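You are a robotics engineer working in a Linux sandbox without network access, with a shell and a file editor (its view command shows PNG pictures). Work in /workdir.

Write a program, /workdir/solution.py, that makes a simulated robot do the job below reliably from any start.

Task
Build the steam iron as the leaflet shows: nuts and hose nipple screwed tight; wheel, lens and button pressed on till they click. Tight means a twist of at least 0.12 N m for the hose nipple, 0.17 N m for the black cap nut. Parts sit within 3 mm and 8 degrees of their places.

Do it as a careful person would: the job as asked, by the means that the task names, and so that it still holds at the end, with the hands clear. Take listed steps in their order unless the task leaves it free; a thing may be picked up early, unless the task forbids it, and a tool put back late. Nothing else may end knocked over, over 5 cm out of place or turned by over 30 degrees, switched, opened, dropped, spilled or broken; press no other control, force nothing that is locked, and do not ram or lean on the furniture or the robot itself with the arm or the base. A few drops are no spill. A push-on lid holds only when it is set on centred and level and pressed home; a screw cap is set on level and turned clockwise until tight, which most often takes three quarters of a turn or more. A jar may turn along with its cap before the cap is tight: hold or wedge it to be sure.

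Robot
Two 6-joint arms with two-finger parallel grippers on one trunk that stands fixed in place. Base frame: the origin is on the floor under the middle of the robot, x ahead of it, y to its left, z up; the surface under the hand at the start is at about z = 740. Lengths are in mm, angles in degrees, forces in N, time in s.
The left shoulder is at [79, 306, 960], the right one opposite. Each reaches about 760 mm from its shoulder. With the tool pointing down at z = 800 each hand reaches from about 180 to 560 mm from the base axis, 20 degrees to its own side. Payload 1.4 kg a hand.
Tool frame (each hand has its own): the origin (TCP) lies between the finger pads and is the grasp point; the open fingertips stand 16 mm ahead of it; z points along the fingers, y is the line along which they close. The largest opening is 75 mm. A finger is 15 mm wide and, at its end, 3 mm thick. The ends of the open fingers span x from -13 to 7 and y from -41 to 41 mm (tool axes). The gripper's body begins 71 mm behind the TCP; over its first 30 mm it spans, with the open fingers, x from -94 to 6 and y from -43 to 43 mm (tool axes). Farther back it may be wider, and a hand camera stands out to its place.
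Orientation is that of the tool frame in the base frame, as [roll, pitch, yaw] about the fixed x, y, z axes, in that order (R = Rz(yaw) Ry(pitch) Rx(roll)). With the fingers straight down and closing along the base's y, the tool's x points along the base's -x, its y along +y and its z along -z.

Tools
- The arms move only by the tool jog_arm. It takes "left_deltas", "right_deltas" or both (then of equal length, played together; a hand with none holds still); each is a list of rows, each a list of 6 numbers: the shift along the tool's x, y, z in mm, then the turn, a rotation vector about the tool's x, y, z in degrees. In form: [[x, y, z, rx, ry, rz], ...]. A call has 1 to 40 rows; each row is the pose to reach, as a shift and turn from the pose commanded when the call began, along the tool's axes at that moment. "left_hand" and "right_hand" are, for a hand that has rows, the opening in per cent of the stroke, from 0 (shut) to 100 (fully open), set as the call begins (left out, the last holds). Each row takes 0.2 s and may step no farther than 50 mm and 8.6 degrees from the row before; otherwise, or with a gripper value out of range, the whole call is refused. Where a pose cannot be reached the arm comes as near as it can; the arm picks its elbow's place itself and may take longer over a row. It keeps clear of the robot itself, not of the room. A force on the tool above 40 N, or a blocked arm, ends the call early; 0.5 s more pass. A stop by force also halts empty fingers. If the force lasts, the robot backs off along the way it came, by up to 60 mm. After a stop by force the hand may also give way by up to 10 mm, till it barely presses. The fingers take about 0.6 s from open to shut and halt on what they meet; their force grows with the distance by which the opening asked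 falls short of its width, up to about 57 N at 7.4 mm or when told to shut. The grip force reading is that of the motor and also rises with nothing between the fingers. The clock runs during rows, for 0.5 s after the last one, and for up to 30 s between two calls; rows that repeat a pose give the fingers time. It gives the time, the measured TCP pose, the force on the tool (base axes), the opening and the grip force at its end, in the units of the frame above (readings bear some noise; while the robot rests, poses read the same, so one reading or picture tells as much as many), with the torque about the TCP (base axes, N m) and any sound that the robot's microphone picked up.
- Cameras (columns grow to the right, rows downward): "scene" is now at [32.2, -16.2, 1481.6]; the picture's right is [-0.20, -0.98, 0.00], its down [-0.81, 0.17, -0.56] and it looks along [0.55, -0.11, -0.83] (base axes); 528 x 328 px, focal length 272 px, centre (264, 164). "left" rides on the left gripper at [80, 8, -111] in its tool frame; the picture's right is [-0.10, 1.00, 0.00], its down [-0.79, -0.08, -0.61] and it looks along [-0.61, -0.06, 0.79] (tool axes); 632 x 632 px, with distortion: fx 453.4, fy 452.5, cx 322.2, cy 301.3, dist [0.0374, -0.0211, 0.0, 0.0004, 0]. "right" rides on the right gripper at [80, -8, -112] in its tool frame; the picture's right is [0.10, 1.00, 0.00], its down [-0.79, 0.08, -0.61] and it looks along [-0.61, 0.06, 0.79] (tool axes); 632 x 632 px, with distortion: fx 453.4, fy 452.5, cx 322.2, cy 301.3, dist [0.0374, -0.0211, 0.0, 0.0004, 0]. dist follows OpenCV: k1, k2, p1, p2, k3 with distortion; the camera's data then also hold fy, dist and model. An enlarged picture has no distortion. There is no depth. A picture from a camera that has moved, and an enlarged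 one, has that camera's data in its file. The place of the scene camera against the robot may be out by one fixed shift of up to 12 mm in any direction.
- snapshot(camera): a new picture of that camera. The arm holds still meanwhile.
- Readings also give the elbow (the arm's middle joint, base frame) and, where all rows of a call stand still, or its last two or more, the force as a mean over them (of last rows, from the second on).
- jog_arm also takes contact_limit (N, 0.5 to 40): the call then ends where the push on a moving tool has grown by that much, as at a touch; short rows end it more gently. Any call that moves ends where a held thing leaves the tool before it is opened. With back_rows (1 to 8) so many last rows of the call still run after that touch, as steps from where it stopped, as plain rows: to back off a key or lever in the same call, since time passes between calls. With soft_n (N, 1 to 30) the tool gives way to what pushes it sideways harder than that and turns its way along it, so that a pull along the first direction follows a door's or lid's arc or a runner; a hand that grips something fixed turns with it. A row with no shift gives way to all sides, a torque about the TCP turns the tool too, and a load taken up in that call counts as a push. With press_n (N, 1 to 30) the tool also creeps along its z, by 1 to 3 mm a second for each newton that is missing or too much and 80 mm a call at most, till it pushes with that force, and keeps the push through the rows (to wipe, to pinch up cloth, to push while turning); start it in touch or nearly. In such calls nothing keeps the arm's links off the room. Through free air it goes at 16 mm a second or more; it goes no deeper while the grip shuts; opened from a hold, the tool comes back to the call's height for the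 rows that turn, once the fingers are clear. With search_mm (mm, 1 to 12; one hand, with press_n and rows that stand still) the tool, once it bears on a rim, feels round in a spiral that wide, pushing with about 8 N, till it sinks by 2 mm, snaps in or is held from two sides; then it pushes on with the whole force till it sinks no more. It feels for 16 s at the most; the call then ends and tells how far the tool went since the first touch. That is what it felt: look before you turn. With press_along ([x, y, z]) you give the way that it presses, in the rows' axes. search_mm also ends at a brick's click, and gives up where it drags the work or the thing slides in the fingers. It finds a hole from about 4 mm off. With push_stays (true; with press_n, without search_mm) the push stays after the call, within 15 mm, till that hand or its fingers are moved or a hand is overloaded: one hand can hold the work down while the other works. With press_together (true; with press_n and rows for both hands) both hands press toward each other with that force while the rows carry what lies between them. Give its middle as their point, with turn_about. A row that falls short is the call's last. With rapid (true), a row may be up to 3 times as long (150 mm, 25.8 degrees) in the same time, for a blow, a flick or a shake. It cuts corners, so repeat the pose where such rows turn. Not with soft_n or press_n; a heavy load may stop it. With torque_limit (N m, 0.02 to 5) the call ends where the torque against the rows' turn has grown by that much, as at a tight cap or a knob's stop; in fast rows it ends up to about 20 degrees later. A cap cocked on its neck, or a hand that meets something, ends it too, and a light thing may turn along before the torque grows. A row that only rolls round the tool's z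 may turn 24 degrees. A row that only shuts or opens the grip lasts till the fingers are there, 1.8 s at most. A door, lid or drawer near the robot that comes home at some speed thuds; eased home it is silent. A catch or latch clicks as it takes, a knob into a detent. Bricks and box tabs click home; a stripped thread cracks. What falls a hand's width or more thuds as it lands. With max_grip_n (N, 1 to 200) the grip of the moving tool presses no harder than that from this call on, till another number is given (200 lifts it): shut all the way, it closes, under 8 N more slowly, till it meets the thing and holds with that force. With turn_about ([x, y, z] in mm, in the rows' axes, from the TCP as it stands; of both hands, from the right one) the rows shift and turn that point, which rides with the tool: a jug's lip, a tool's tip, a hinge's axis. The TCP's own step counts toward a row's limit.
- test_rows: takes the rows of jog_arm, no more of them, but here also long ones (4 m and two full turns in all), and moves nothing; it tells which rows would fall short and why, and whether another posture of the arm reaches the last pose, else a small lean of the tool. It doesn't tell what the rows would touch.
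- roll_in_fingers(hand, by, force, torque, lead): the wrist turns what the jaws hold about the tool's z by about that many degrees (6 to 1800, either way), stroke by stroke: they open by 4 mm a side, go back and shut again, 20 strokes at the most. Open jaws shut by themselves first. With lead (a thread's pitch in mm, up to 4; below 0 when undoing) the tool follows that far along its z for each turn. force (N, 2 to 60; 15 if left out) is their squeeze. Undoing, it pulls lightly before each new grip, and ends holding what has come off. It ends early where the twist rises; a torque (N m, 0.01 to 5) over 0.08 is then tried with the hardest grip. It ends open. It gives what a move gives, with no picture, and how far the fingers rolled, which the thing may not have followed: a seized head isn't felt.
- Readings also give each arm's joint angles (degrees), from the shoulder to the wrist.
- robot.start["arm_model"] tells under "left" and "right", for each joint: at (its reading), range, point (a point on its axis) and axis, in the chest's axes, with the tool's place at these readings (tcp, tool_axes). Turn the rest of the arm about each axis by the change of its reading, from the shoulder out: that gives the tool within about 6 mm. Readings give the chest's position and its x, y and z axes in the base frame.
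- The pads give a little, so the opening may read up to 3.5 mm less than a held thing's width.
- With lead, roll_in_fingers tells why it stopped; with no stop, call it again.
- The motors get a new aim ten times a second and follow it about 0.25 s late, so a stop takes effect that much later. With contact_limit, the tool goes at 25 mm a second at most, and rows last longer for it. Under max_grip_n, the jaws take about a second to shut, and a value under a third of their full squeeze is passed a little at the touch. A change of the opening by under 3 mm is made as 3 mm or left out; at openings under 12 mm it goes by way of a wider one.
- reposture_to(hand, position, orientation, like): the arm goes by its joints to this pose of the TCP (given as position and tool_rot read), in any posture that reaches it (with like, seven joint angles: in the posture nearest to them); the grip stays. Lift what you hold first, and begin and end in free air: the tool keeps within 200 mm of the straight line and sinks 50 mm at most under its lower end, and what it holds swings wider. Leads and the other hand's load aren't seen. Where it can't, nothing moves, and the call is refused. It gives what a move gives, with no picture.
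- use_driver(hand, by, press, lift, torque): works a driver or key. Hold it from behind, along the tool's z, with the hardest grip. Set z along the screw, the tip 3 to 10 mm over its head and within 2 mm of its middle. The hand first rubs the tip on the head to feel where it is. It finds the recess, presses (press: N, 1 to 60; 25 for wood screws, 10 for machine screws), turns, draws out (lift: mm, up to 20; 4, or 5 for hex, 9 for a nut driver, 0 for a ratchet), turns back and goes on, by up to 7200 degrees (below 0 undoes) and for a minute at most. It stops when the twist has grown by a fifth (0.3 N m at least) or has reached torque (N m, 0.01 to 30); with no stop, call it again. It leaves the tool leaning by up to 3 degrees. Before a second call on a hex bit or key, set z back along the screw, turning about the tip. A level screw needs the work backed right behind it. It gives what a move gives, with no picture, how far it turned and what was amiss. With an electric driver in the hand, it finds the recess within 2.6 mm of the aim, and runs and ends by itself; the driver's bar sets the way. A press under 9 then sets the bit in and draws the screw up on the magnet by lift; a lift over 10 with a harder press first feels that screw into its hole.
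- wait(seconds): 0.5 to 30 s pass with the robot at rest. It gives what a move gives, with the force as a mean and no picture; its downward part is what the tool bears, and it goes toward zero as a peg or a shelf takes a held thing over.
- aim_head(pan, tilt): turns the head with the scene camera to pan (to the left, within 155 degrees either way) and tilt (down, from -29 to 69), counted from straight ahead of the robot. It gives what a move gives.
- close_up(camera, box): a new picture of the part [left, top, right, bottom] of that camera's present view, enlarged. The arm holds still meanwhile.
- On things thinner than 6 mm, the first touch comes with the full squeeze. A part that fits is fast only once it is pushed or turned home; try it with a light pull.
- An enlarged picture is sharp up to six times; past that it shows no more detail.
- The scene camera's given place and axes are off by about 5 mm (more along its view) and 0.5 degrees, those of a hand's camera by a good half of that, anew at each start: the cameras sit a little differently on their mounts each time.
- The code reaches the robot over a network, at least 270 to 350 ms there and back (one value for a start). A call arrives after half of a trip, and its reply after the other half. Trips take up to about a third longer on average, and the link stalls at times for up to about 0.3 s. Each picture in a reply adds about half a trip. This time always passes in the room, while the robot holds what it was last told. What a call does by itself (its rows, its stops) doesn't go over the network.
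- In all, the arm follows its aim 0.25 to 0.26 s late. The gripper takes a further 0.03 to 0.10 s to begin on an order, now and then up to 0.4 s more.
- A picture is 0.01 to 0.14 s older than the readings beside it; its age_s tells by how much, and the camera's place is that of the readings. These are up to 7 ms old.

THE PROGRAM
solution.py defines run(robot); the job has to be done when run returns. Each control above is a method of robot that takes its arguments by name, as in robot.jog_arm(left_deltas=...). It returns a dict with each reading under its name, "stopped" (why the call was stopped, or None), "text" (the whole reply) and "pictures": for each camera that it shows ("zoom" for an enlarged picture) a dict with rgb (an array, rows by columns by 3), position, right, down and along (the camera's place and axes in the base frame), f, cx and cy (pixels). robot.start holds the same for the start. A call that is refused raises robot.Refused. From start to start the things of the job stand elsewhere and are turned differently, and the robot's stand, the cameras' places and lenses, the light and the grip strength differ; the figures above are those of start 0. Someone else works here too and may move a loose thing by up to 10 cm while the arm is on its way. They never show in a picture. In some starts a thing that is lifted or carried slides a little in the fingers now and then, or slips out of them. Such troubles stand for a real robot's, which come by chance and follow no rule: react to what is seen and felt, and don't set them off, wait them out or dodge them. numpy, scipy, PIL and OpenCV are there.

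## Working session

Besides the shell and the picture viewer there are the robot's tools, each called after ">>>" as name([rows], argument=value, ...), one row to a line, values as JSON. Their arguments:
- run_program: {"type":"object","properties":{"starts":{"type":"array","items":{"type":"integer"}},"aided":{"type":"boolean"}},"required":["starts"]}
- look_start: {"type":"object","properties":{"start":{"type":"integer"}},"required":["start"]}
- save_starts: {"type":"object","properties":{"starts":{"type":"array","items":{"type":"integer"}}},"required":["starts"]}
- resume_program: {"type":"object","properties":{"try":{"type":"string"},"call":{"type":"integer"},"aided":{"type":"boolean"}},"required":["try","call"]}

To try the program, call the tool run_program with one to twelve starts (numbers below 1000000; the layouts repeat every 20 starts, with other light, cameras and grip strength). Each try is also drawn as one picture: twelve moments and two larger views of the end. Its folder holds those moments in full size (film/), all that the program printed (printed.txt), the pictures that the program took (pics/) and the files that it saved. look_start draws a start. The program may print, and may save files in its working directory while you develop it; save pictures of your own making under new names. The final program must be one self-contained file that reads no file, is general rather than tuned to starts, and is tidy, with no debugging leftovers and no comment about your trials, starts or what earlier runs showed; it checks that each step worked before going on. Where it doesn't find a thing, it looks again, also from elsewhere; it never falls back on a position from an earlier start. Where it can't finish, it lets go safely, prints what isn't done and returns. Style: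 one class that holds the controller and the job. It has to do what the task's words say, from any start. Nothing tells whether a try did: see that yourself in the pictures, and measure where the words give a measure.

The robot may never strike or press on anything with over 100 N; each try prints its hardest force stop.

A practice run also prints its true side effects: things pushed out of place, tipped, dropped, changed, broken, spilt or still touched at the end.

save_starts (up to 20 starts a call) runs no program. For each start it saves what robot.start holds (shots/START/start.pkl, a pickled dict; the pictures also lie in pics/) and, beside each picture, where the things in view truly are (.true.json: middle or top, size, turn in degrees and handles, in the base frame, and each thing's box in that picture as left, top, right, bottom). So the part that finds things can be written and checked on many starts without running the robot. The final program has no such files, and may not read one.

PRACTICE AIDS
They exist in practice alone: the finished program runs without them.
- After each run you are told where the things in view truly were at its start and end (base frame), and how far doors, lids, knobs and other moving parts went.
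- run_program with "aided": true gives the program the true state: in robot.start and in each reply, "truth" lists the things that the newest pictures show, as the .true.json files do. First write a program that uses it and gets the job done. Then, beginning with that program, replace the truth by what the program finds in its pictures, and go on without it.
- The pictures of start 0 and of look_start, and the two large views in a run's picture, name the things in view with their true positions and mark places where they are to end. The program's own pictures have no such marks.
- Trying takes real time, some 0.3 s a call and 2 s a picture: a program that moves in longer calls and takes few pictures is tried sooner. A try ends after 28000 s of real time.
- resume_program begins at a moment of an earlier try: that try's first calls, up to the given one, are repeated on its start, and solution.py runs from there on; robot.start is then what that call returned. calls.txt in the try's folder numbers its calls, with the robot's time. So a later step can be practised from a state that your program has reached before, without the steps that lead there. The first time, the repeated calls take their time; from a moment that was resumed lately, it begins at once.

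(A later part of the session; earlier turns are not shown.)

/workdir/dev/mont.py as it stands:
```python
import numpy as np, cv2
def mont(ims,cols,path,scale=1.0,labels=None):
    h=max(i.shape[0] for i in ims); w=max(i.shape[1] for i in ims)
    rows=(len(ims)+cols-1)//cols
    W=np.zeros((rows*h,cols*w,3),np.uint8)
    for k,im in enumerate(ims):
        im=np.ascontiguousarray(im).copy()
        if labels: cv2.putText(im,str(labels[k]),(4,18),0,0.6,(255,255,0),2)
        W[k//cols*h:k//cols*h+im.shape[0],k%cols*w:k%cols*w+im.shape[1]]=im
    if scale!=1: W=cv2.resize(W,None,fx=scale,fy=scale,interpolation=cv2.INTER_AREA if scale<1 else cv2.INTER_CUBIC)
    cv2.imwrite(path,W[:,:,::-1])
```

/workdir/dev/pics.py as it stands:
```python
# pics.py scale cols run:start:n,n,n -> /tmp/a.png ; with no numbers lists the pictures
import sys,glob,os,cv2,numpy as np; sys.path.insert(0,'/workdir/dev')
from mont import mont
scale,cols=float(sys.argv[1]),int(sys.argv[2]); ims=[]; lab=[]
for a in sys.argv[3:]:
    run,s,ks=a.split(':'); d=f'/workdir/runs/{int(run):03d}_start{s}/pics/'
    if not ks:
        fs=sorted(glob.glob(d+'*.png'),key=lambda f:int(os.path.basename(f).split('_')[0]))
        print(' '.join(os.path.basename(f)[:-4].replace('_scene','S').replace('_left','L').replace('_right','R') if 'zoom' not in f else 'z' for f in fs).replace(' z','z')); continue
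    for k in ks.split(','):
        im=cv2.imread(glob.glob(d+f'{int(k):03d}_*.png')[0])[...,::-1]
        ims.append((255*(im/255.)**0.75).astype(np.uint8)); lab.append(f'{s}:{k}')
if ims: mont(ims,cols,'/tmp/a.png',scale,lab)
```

```bash
cd /workdir; ls runs/033_start146; grep -n "def \|^class " solution.py | head -150
```

```text
calls.txt
film
film.png
pics
printed.txt
solution.py
25:def turn(axis, angle):
35:def pose(p=(0, 0, 0), R=None):
43:def level(p, yaw):
47:def inverse(T):
51:def apply(T, points):
55:def twist_pose(twist):
59:def pose_twist(T):
63:def yaw_of(T):
67:def lean_of(T):
71:def wrap(angle):
75:def unit(v):
79:def tool_pose(p, yaw, tilt=0.0):
84:def arm_base(hand):
88:def bearing(hand, p):
93:def forward(hand, q):
101:def joints(hand, T):
117:def strain(q):
123:def bounded(q):
129:def lifted(T, height):
133:def swung(hand, T, height):
140:def gap(A, B):
145:def nudged(T, change):
149:def span(change):
154:def line(A, B):
159:def slopes(function, x):
165:def paced(hand, path, speed, last):
178:def line_samples(a, b):
183:def make_shape(points=(), directions=(), cones=(), hulls=()):
201:def join(*shapes):
207:def wire(corners, closed=False):
214:def circle(r, z, count, x=0.0, y=0.0):
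219:def ring(r, z, x=0.0, y=0.0):
224:def lathe(profile, x=0.0, y=0.0, creases=None):
232:def rod(a, b, r):
240:def raised(outline, z):
244:def mirrored(half):
249:def slab(outline, z0, z1, foot=True, uprights=()):
255:def block(x0, x1, half, z0, z1, foot=True):
259:def bar(x0, x1, half, height, radius):
272:def world_pose(frames, name):
280:def lineage(frames, name):
284:def make_view(picture, frame):
301:def project(view, camera, points):
306:def sample(image, uv):
311:def outline_of(shape, eye):
326:def blocked(shape, eye, points, margin):
341:def hidden_points(frames, shapes, eye, points, own=None):
352:def model_edges(frames, shapes, view, name, spacing=5.0):
366:def edge_geometry(frames, view, name, points, directions):
378:def edge_candidates(view, uv, normal, reach):
392:def edge_maps(view):
405:def best_shift(view, uv, normal, reach, spins, growths):
426:def edge_jacobian(frames, free, view, name, world, lever):
437:def spread(*sizes):
446:def fit(frames, shapes, sights, free, searches=()):
457:    def solve(rows):
464:    def advance(step):
469:    def linearise(view, name, edges):
524:def share_found(frames, sights, support, body, camera=None):
535:def finger_outline(width):
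547:def cuboid(xs, ys, zs):
552:def gripper_shape(width, flare=0.0):
566:def fingertips(width):
579:def hull_outline(nose, corner, heel, half_widths):
583:def stud_holes(r, z):
587:def soleplate_shape():
596:def element_shape():
603:def plate_shape():
610:def cover_shape():
664:def spots(xs, ys, z):
668:def halo(r, height):
675:def hull_halo(z):
709:def camera_pose(picture):
714:def map_points(rows, columns, z=TRAY_FLOOR):
718:def table_map(pictures, camera):
735:def colour_maps(image):
741:    def match(ranges):
746:    def smooth(values):
755:def likely_poses(view, camera, colours, kind, z, allowed, count):
786:def refined(view, camera, kind, T, score, fitted):
797:def lies_on(mask, points):
802:def paint(mask, view, camera, T, shape, value, corner=0):
809:def blobs(mask, closing, least):
824:def find_trays(colours, eye):
835:def near_edge(outline):
906:def kind_of(name):
910:def names_of(kind):
915:def holds(kind):
938:def spins(kind):
943:def solid_world(bodies):
950:def distance(solids, points, limit):
960:def clearance(shape, T, world, limit):
966:def crowding(T, width, world, floor):
977:def opening_for(width, room):
982:def built_before(index):
986:def seating(index, T, width):
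998:def seatings(index):
1008:def carried_doubt(grip, doubt):
1015:def longest_run(flags):
1037:def tints_of(kind):
1043:def sought_by(kind):
1049:def middle_of(shape):
1053:def radius_of(shape):
1057:def lying(shape, R, point):
1062:def attitudes(kind, yaws):
1076:def resting_doubt(T, flat):
1082:def support_along(world, eye, target):
1090:def covering_poses(view, camera, evidence, kind, pixel, floor):
1096:    def at(R, uv):
1110:def peaks(evidence, radius, count):
1121:def clutches(kind):
1138:def releases(kind, grip, width):
1182:class IronBuilder:
1183:    def __init__(self, robot):
1201:    def call(self, tool, **arguments):
1211:    def read(self, hand):
1215:    def width(self, hand):
1218:    def doubt_readings(self):
1222:    def tool(self, hand, error=None):
1227:    def aim(self, hand, T):
1234:    def effort(self, hand, T):
1237:    def sag(self, hand, angles):
1242:    def resync(self, hand):
1252:    def jog(self, hand, poses, opening=None, **options):
1275:    def drive(self, hand, goals, opening=None, learn=True, **options):
1298:    def follow(self, hand, *legs, speed=42.0, last=1.5, opening=None, **options):
1308:    def move(self, hand, goal, **options):
1311:    def miss(self, hand, goal, point, long=False, swinging=False):
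1322:    def settle(self, hand, goal, tolerance, *measure):
1345:    def carried(self, hand):
1348:    def aloft(self, hand, T, height, fits=lambda T: True):
1358:    def route(self, hand, goal):
1372:    def travel(self, hand, goal, opening=None):
1377:    def renew_nearby(self, hand):
1382:    def park(self, hand):
1393:    def rise(self, hand, height):
1397:    def push(self, hand, force, **options):
1406:    def set_fingers(self, hand, opening):
1409:    def relax(self, hand):
1413:    def open_fingers(self, hand, opening):
1421:    def where(self, name):
1424:    def add(self, name, parent, T, doubt):
1427:    def forget(self, name):
1431:    def loose(self):
1434:    def assembly(self):
1437:    def world(self, without=()):
1442:    def tray_under(self, point):
1448:    def floor(self, point):
1451:    def find_mount(self, hand):
1459:    def find_mounts(self):
```

```bash
cd /workdir; for s in 146 152 155 156; do echo "== $s"; python3 dev/pics.py 1 1 033:$s: | tail -c 700; done; tail -n 130 runs/033_start146/calls.txt | cut -c1-150
```

```text
== 146
z 1054Rzz 1061Rzz 1065Rzz 1072R 1075Rzz 1079Rzz 1084Rzz 1091Rzz 1095Rzz 1102R 1106Rzz 1111Rzz 1119Rzz 1124Rzz 1131Rzz 1136L 1141L 1144Lzz 1152Lzz 1160Lzz 1166Lzz 1175R 1179R 1184R 1190R 1196R 1202R 1208R 1215R 1222R 1229R 1236R 1244R 1250R 1256R 1263R 1271R 1277R 1283R 1289R 1295R 1300R 1305R 1311R 1317R 1322R 1328R 1335R 1341R 1347R 1353R 1363R 1369R 1374R 1380R 1385R 1391R 1397R 1402R 1408R 1413R 1418R 1424R 1430R 1435R 1440R 1446R 1451R 1457R 1464R 1469R 1474R 1480R 1486R 1493Rzz 1498L 1503L 1507Lzz 1512Lzz 1521R 1523R 1526R 1540R 1551R 1562R 1572R 1583R 1595R 1606R 1617R 1628R 1637R 1638Rzz 1645Szzzzzzzz 1655R 1657R 1660R 1665R 1673Rzz 1678L 1684L 1687Lzz 1695Lzz 1703Lzz 1708Lzz 1717Lzz
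== 152
9Lzz 314Lzz 321Lzz 326L 331L 334Lzz 338Lzz 343Lzz 351Lzz 356R 362R 367Lzz 371Rzzz 380Rzzz 386Rzzz 392Rzzz 400Rzzz 407L 413L 416Lzz 420Lzz 425Lzz 434Lzz 438L 443L 446Lzz 452Lzz 456Lzz 461Lzz 466Lzz 474Lzz 480R 485R 488Rzz 494Rzz 499Rzz 508R 514R 520R 526R 533R 539R 545R 552R 558R 564R 570R 577Rzz 581R 586R 589Rzz 596Rzz 601Rzz 609Rzz 613R 618R 621Rzz 627Rzz 632Rzz 640Rzz 644R 649R 653Rzz 657Rzz 662Rzz 669Rzz 674Rzz 681R 684Rzz 688Rzz 693Rzz 700Rzz 704Rzz 712R 716Rzz 721Rzz 728Rzz 733L 738L 741Lzz 746Lzz 755L 766L 777L 788L 799L 809L 821L 831L 842L 854L 861L 868Lzz 872L 878L 881Lzz 887Lzz 895L 907L 917L 931L 941L 951L 962L 972L 982L 993L 1005L 1011L 1018Lzz 1022L 1027L 1031Lzz 1036Lzz 1044Lzz
== 155
 351Lzz 356R 361R 366Lzz 370Rzzz 379Rzzz 389Rzzz 395Rzzz 402Rzzz 409Rzzz 415Rzzz 422Rzzz 429L 441L 448Lzz 454Lzz 459Lzz 464Lzz 473Lzz 477L 482L 485Lzz 490Lzz 499Lzz 504R 511R 514Rzz 520Rzz 528R 531R 534R 540R 548R 555R 563R 570R 576R 585R 592R 598R 605R 612Rzz 616R 623R 629Rzz 634Rzz 641Rzz 646R 651R 654Rzz 659Rzz 663Rzz 668Rzz 675Rzz 679R 685R 690Rzz 698Rzz 706Rzz 711Rzz 718Rzz 723Rzz 730R 734Rzz 742Rzz 747Rzz 752Rzz 759Rzz 763Rzz 771R 774Rzz 782Rzz 787Rzz 792Rzz 799Rzz 804L 810L 813Lzz 818Lzz 823Lzz 831L 842L 854L 865L 876L 888L 899L 910L 922L 933L 940L 947Lzz 951L 957L 960Lzz 965Lzz 973L 983L 994L 1006L 1017L 1028L 1040L 1051L 1062L 1073L 1083L 1090Lzz 1094L 1099L 1103Lzz 1108Lzz 1116Lzz
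== 156
02Rzzz 408Rzzz 417Rzzz 423L 430L 433Lzz 437Lzz 442Lzz 448Lzz 455Lzz 461Lzz 466Rzz 471Lzzz 480Lzzz 487Lzzz 496Lzzz 502L 510L 513Lzz 519Lzz 524Lzz 532Lzz 538R 543R 546Rzz 552Rzz 557Rzz 565R 568R 571R 578R 585R 592R 599R 606R 613R 620R 626R 632R 638R 644Rzz 648R 653R 656Rzz 661Rzz 669Rzz 673R 678R 681Rzz 687Rzz 692Rzz 699Rzz 703R 709R 714Rzz 719Rzz 726Rzz 730Rzz 739R 742Rzz 751Rzz 757Rzz 762Rzz 770Rzz 775Rzz 782Rzz 786Rzz 794R 798Rzz 802Rzz 806Rzz 811Rzz 818Rzz 823L 829L 832Lzz 837Lzz 842Lzz 850L 861L 872L 885L 896L 906L 919L 930L 942L 954L 961L 968Lzz 972L 978L 981Lzz 987Lzz 996R 999R 1003R 1013R 1024R 1035R 1045R 1055R 1065R 1076R 1087R 1097R 1106R 1113Rzz 1118L 1123L 1126Lzz 1131Lzz 1139Lzz
1527 3193.5 s jog_arm
1528 3194.8 s jog_arm
1529 3195.2 s snapshot
1530 3198.2 s jog_arm
1531 3200.1 s jog_arm
1532 3202.1 s jog_arm
1533 3204.7 s jog_arm
1534 3206.9 s jog_arm
1535 3209.2 s jog_arm
1536 3211.5 s jog_arm
1537 3213.1 s jog_arm
1538 3222.1 s jog_arm
1539 3223.1 s jog_arm
1540 3223.5 s snapshot
1541 3226.4 s jog_arm
1542 3227.7 s jog_arm
1543 3229.6 s jog_arm
1544 3232.1 s jog_arm
1545 3234.3 s jog_arm
1546 3236.7 s jog_arm
1547 3238.9 s jog_arm
1548 3240.6 s jog_arm
1549 3249.5 s jog_arm
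1550 3250.6 s jog_arm
1551 3251.0 s snapshot
1552 3253.9 s jog_arm
1553 3255.5 s jog_arm
1554 3257.4 s jog_arm
1555 3259.9 s jog_arm
1556 3262.2 s jog_arm
1557 3264.4 s jog_arm
1558 3266.7 s jog_arm
1559 3268.4 s jog_arm
1560 3277.2 s jog_arm
1561 3278.3 s jog_arm
1562 3278.8 s snapshot
1563 3281.7 s jog_arm
1564 3283.4 s jog_arm
1565 3285.5 s jog_arm
1566 3287.9 s jog_arm
1567 3290.2 s jog_arm
1568 3292.5 s jog_arm
1569 3294.8 s jog_arm
1570 3303.1 s jog_arm
1571 3303.5 s snapshot
1572 3305.6 s snapshot
1573 3306.2 s close_up
1574 3306.8 s close_up
1575 3312.2 s jog_arm
1576 3313.5 s jog_arm
1577 3322.1 s jog_arm
1578 3323.5 s aim_head
1579 3323.8 s snapshot
1580 3324.4 s close_up
1581 3325.0 s close_up
1582 3325.6 s close_up
1583 3326.1 s close_up
1584 3326.7 s close_up
1585 3327.3 s close_up
1586 3327.8 s close_up
1587 3328.4 s close_up
1588 3340.5 s jog_arm
1589 3340.9 s snapshot
1590 3343.8 s jog_arm
1591 3344.2 s snapshot
1592 3347.2 s jog_arm
1593 3353.3 s jog_arm
1594 3353.7 s snapshot
1595 3356.7 s jog_arm
1596 3358.4 s jog_arm
1597 3360.4 s jog_arm
1598 3363.9 s jog_arm
1599 3364.3 s snapshot
1600 3367.7 s jog_arm
1601 3369.7 s jog_arm
1602 3371.0 s jog_arm
1603 3372.9 s jog_arm
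1604 3374.2 s jog_arm
1605 3375.5 s jog_arm
1606 3377.3 s jog_arm
1607 3377.8 s snapshot
1608 3378.3 s close_up
1609 3378.9 s close_up
1610 3390.8 s jog_arm
1611 3397.1 s jog_arm
1612 3397.5 s snapshot
1613 3399.8 s jog_arm
1614 3401.7 s jog_arm
1615 3403.9 s jog_arm
1616 3405.2 s jog_arm
1617 3410.7 s jog_arm
1618 3411.1 s snapshot
1619 3414.3 s jog_arm
1620 3416.3 s jog_arm
1621 3416.7 s snapshot
1622 3417.3 s close_up
1623 3417.9 s close_up
1624 3420.9 s jog_arm
1625 3423.1 s jog_arm
1626 3425.1 s jog_arm
1627 3427.2 s jog_arm
1628 3429.3 s jog_arm
1629 3429.7 s snapshot
1630 3430.2 s close_up
1631 3430.8 s close_up
1632 3433.8 s jog_arm
1633 3435.9 s jog_arm
1634 3438.0 s jog_arm
1635 3440.1 s jog_arm
1636 3442.2 s jog_arm
1637 3442.6 s snapshot
1638 3443.2 s close_up
1639 3443.7 s close_up
1640 3447.3 s jog_arm
1641 3448.6 s jog_arm
1642 3449.0 s snapshot
1643 3449.6 s close_up
1644 3450.2 s close_up
1645 3454.1 s jog_arm
1646 3457.0 s jog_arm
1647 3458.2 s reposture_to
1648 3459.4 s jog_arm
1649 3460.7 s jog_arm
1650 3462.8 s jog_arm
1651 3463.2 s snapshot
1652 3463.8 s close_up
1653 3464.4 s close_up
1654 3466.5 s jog_arm
1655 3467.8 s jog_arm
1656 3474.2 s jog_arm
```

```bash
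cd /workdir; python3 dev/pics.py 0.7 4 033:146:1645,1646,1647,1648,1649,1650,1651,1652,1653,1673,1674,1695; cp /tmp/a.png /tmp/chk146.png; python3 dev/pics.py 0.7 4 033:152:1018,1019,1020,1022 033:155:1090,1091,1092,1094 033:156:1113,1114,1115,1118; cp /tmp/a.png /tmp/chkn.png
```

```text
(no output)
```

View /tmp/chk146.png

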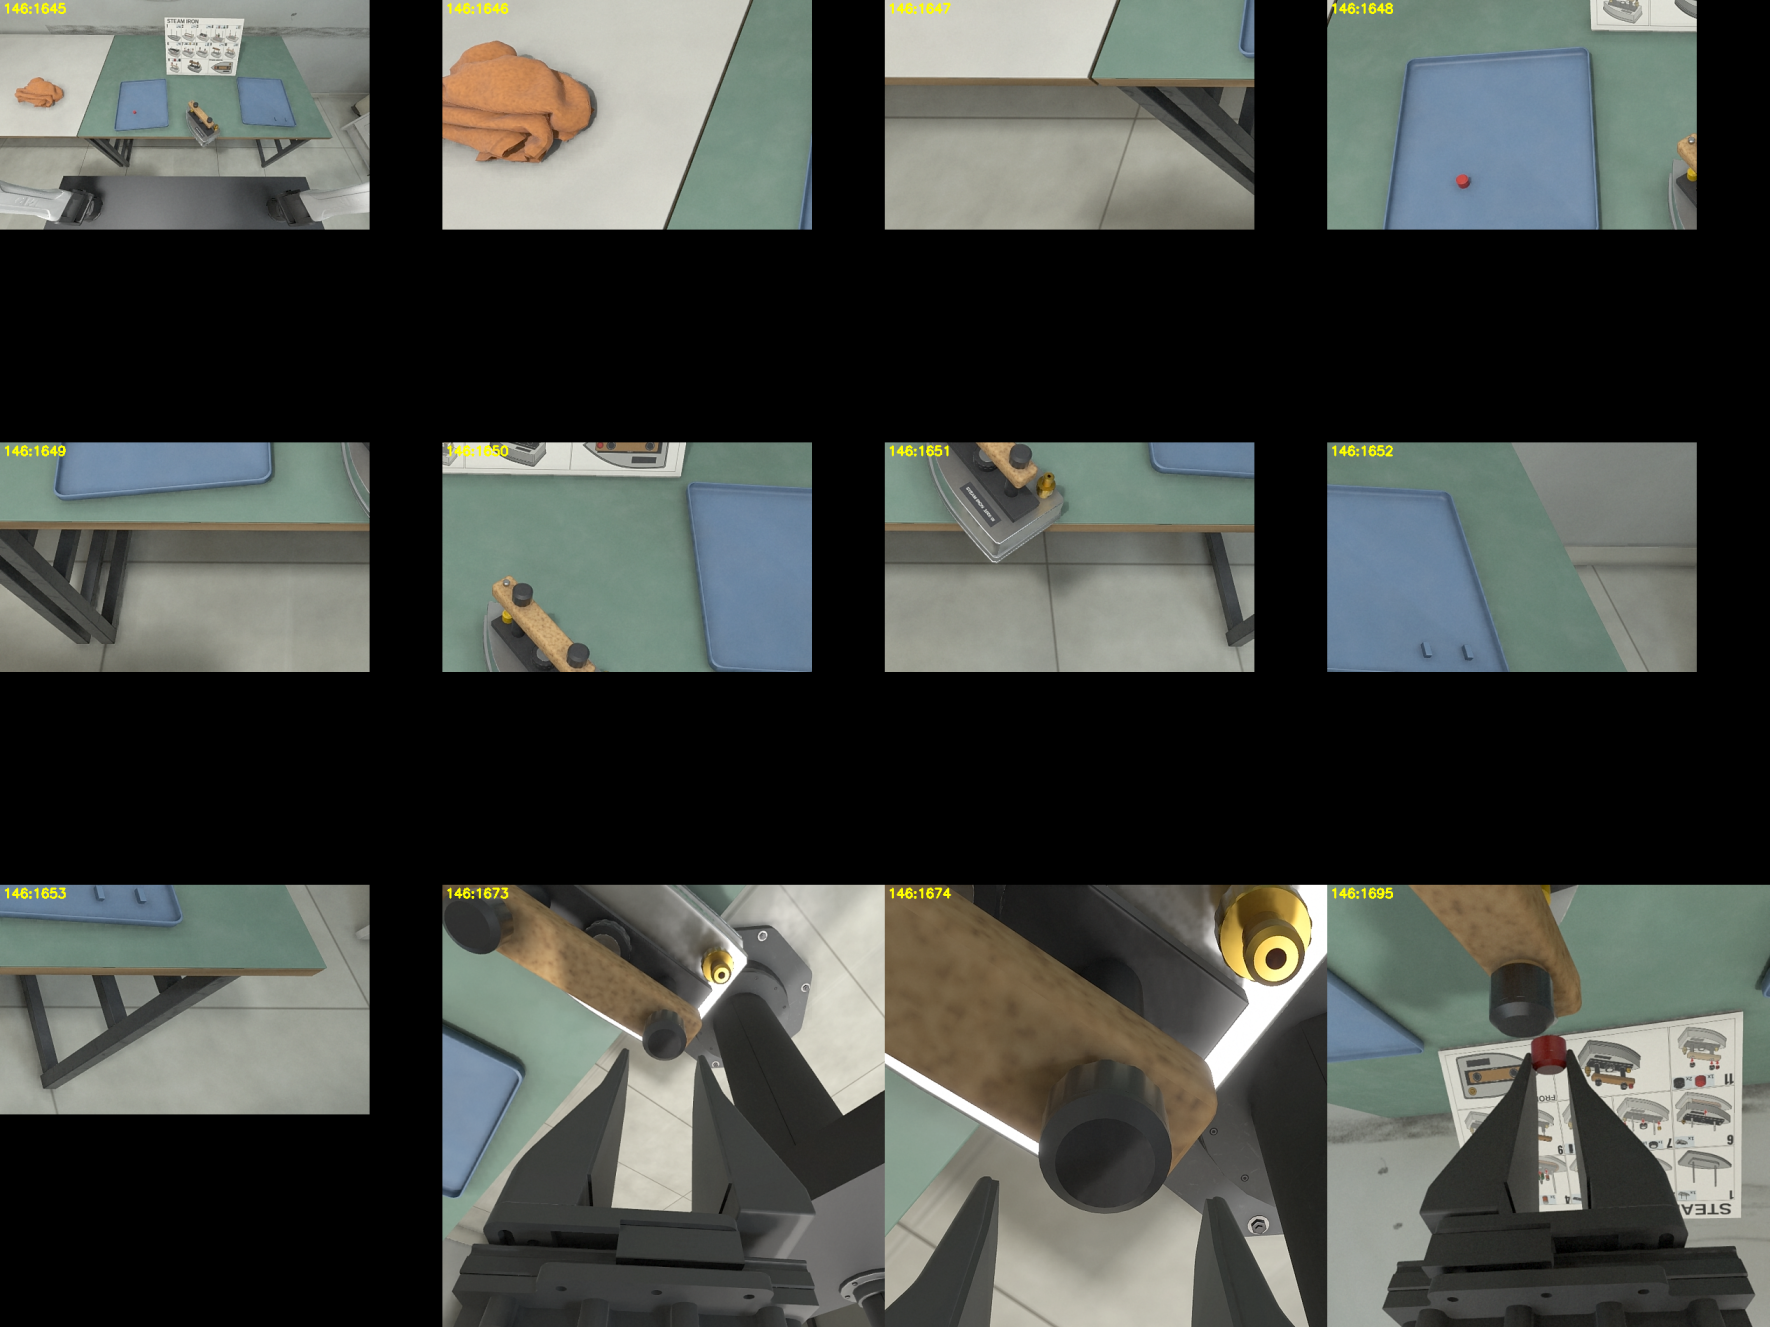

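View /tmp/chkn.png

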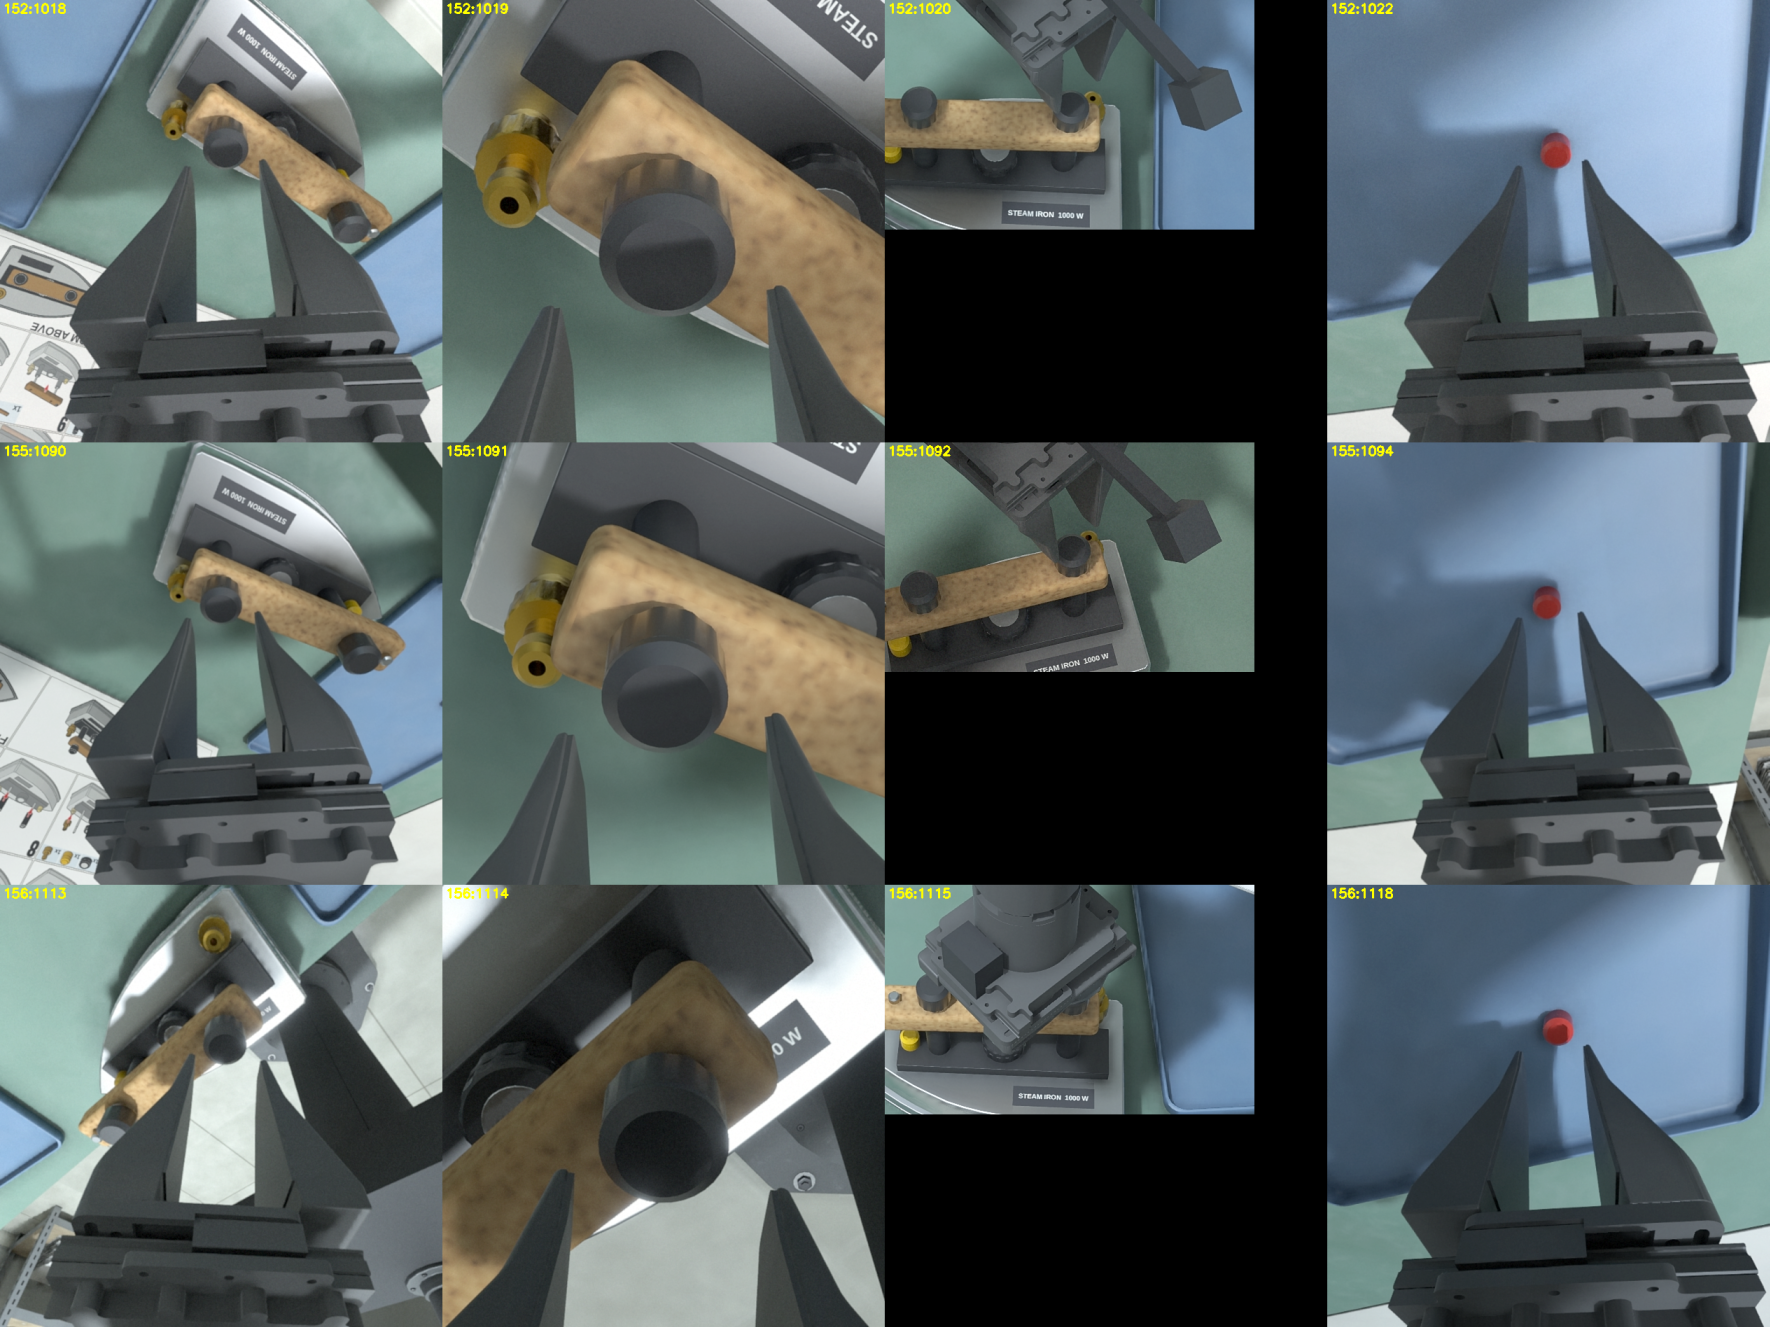

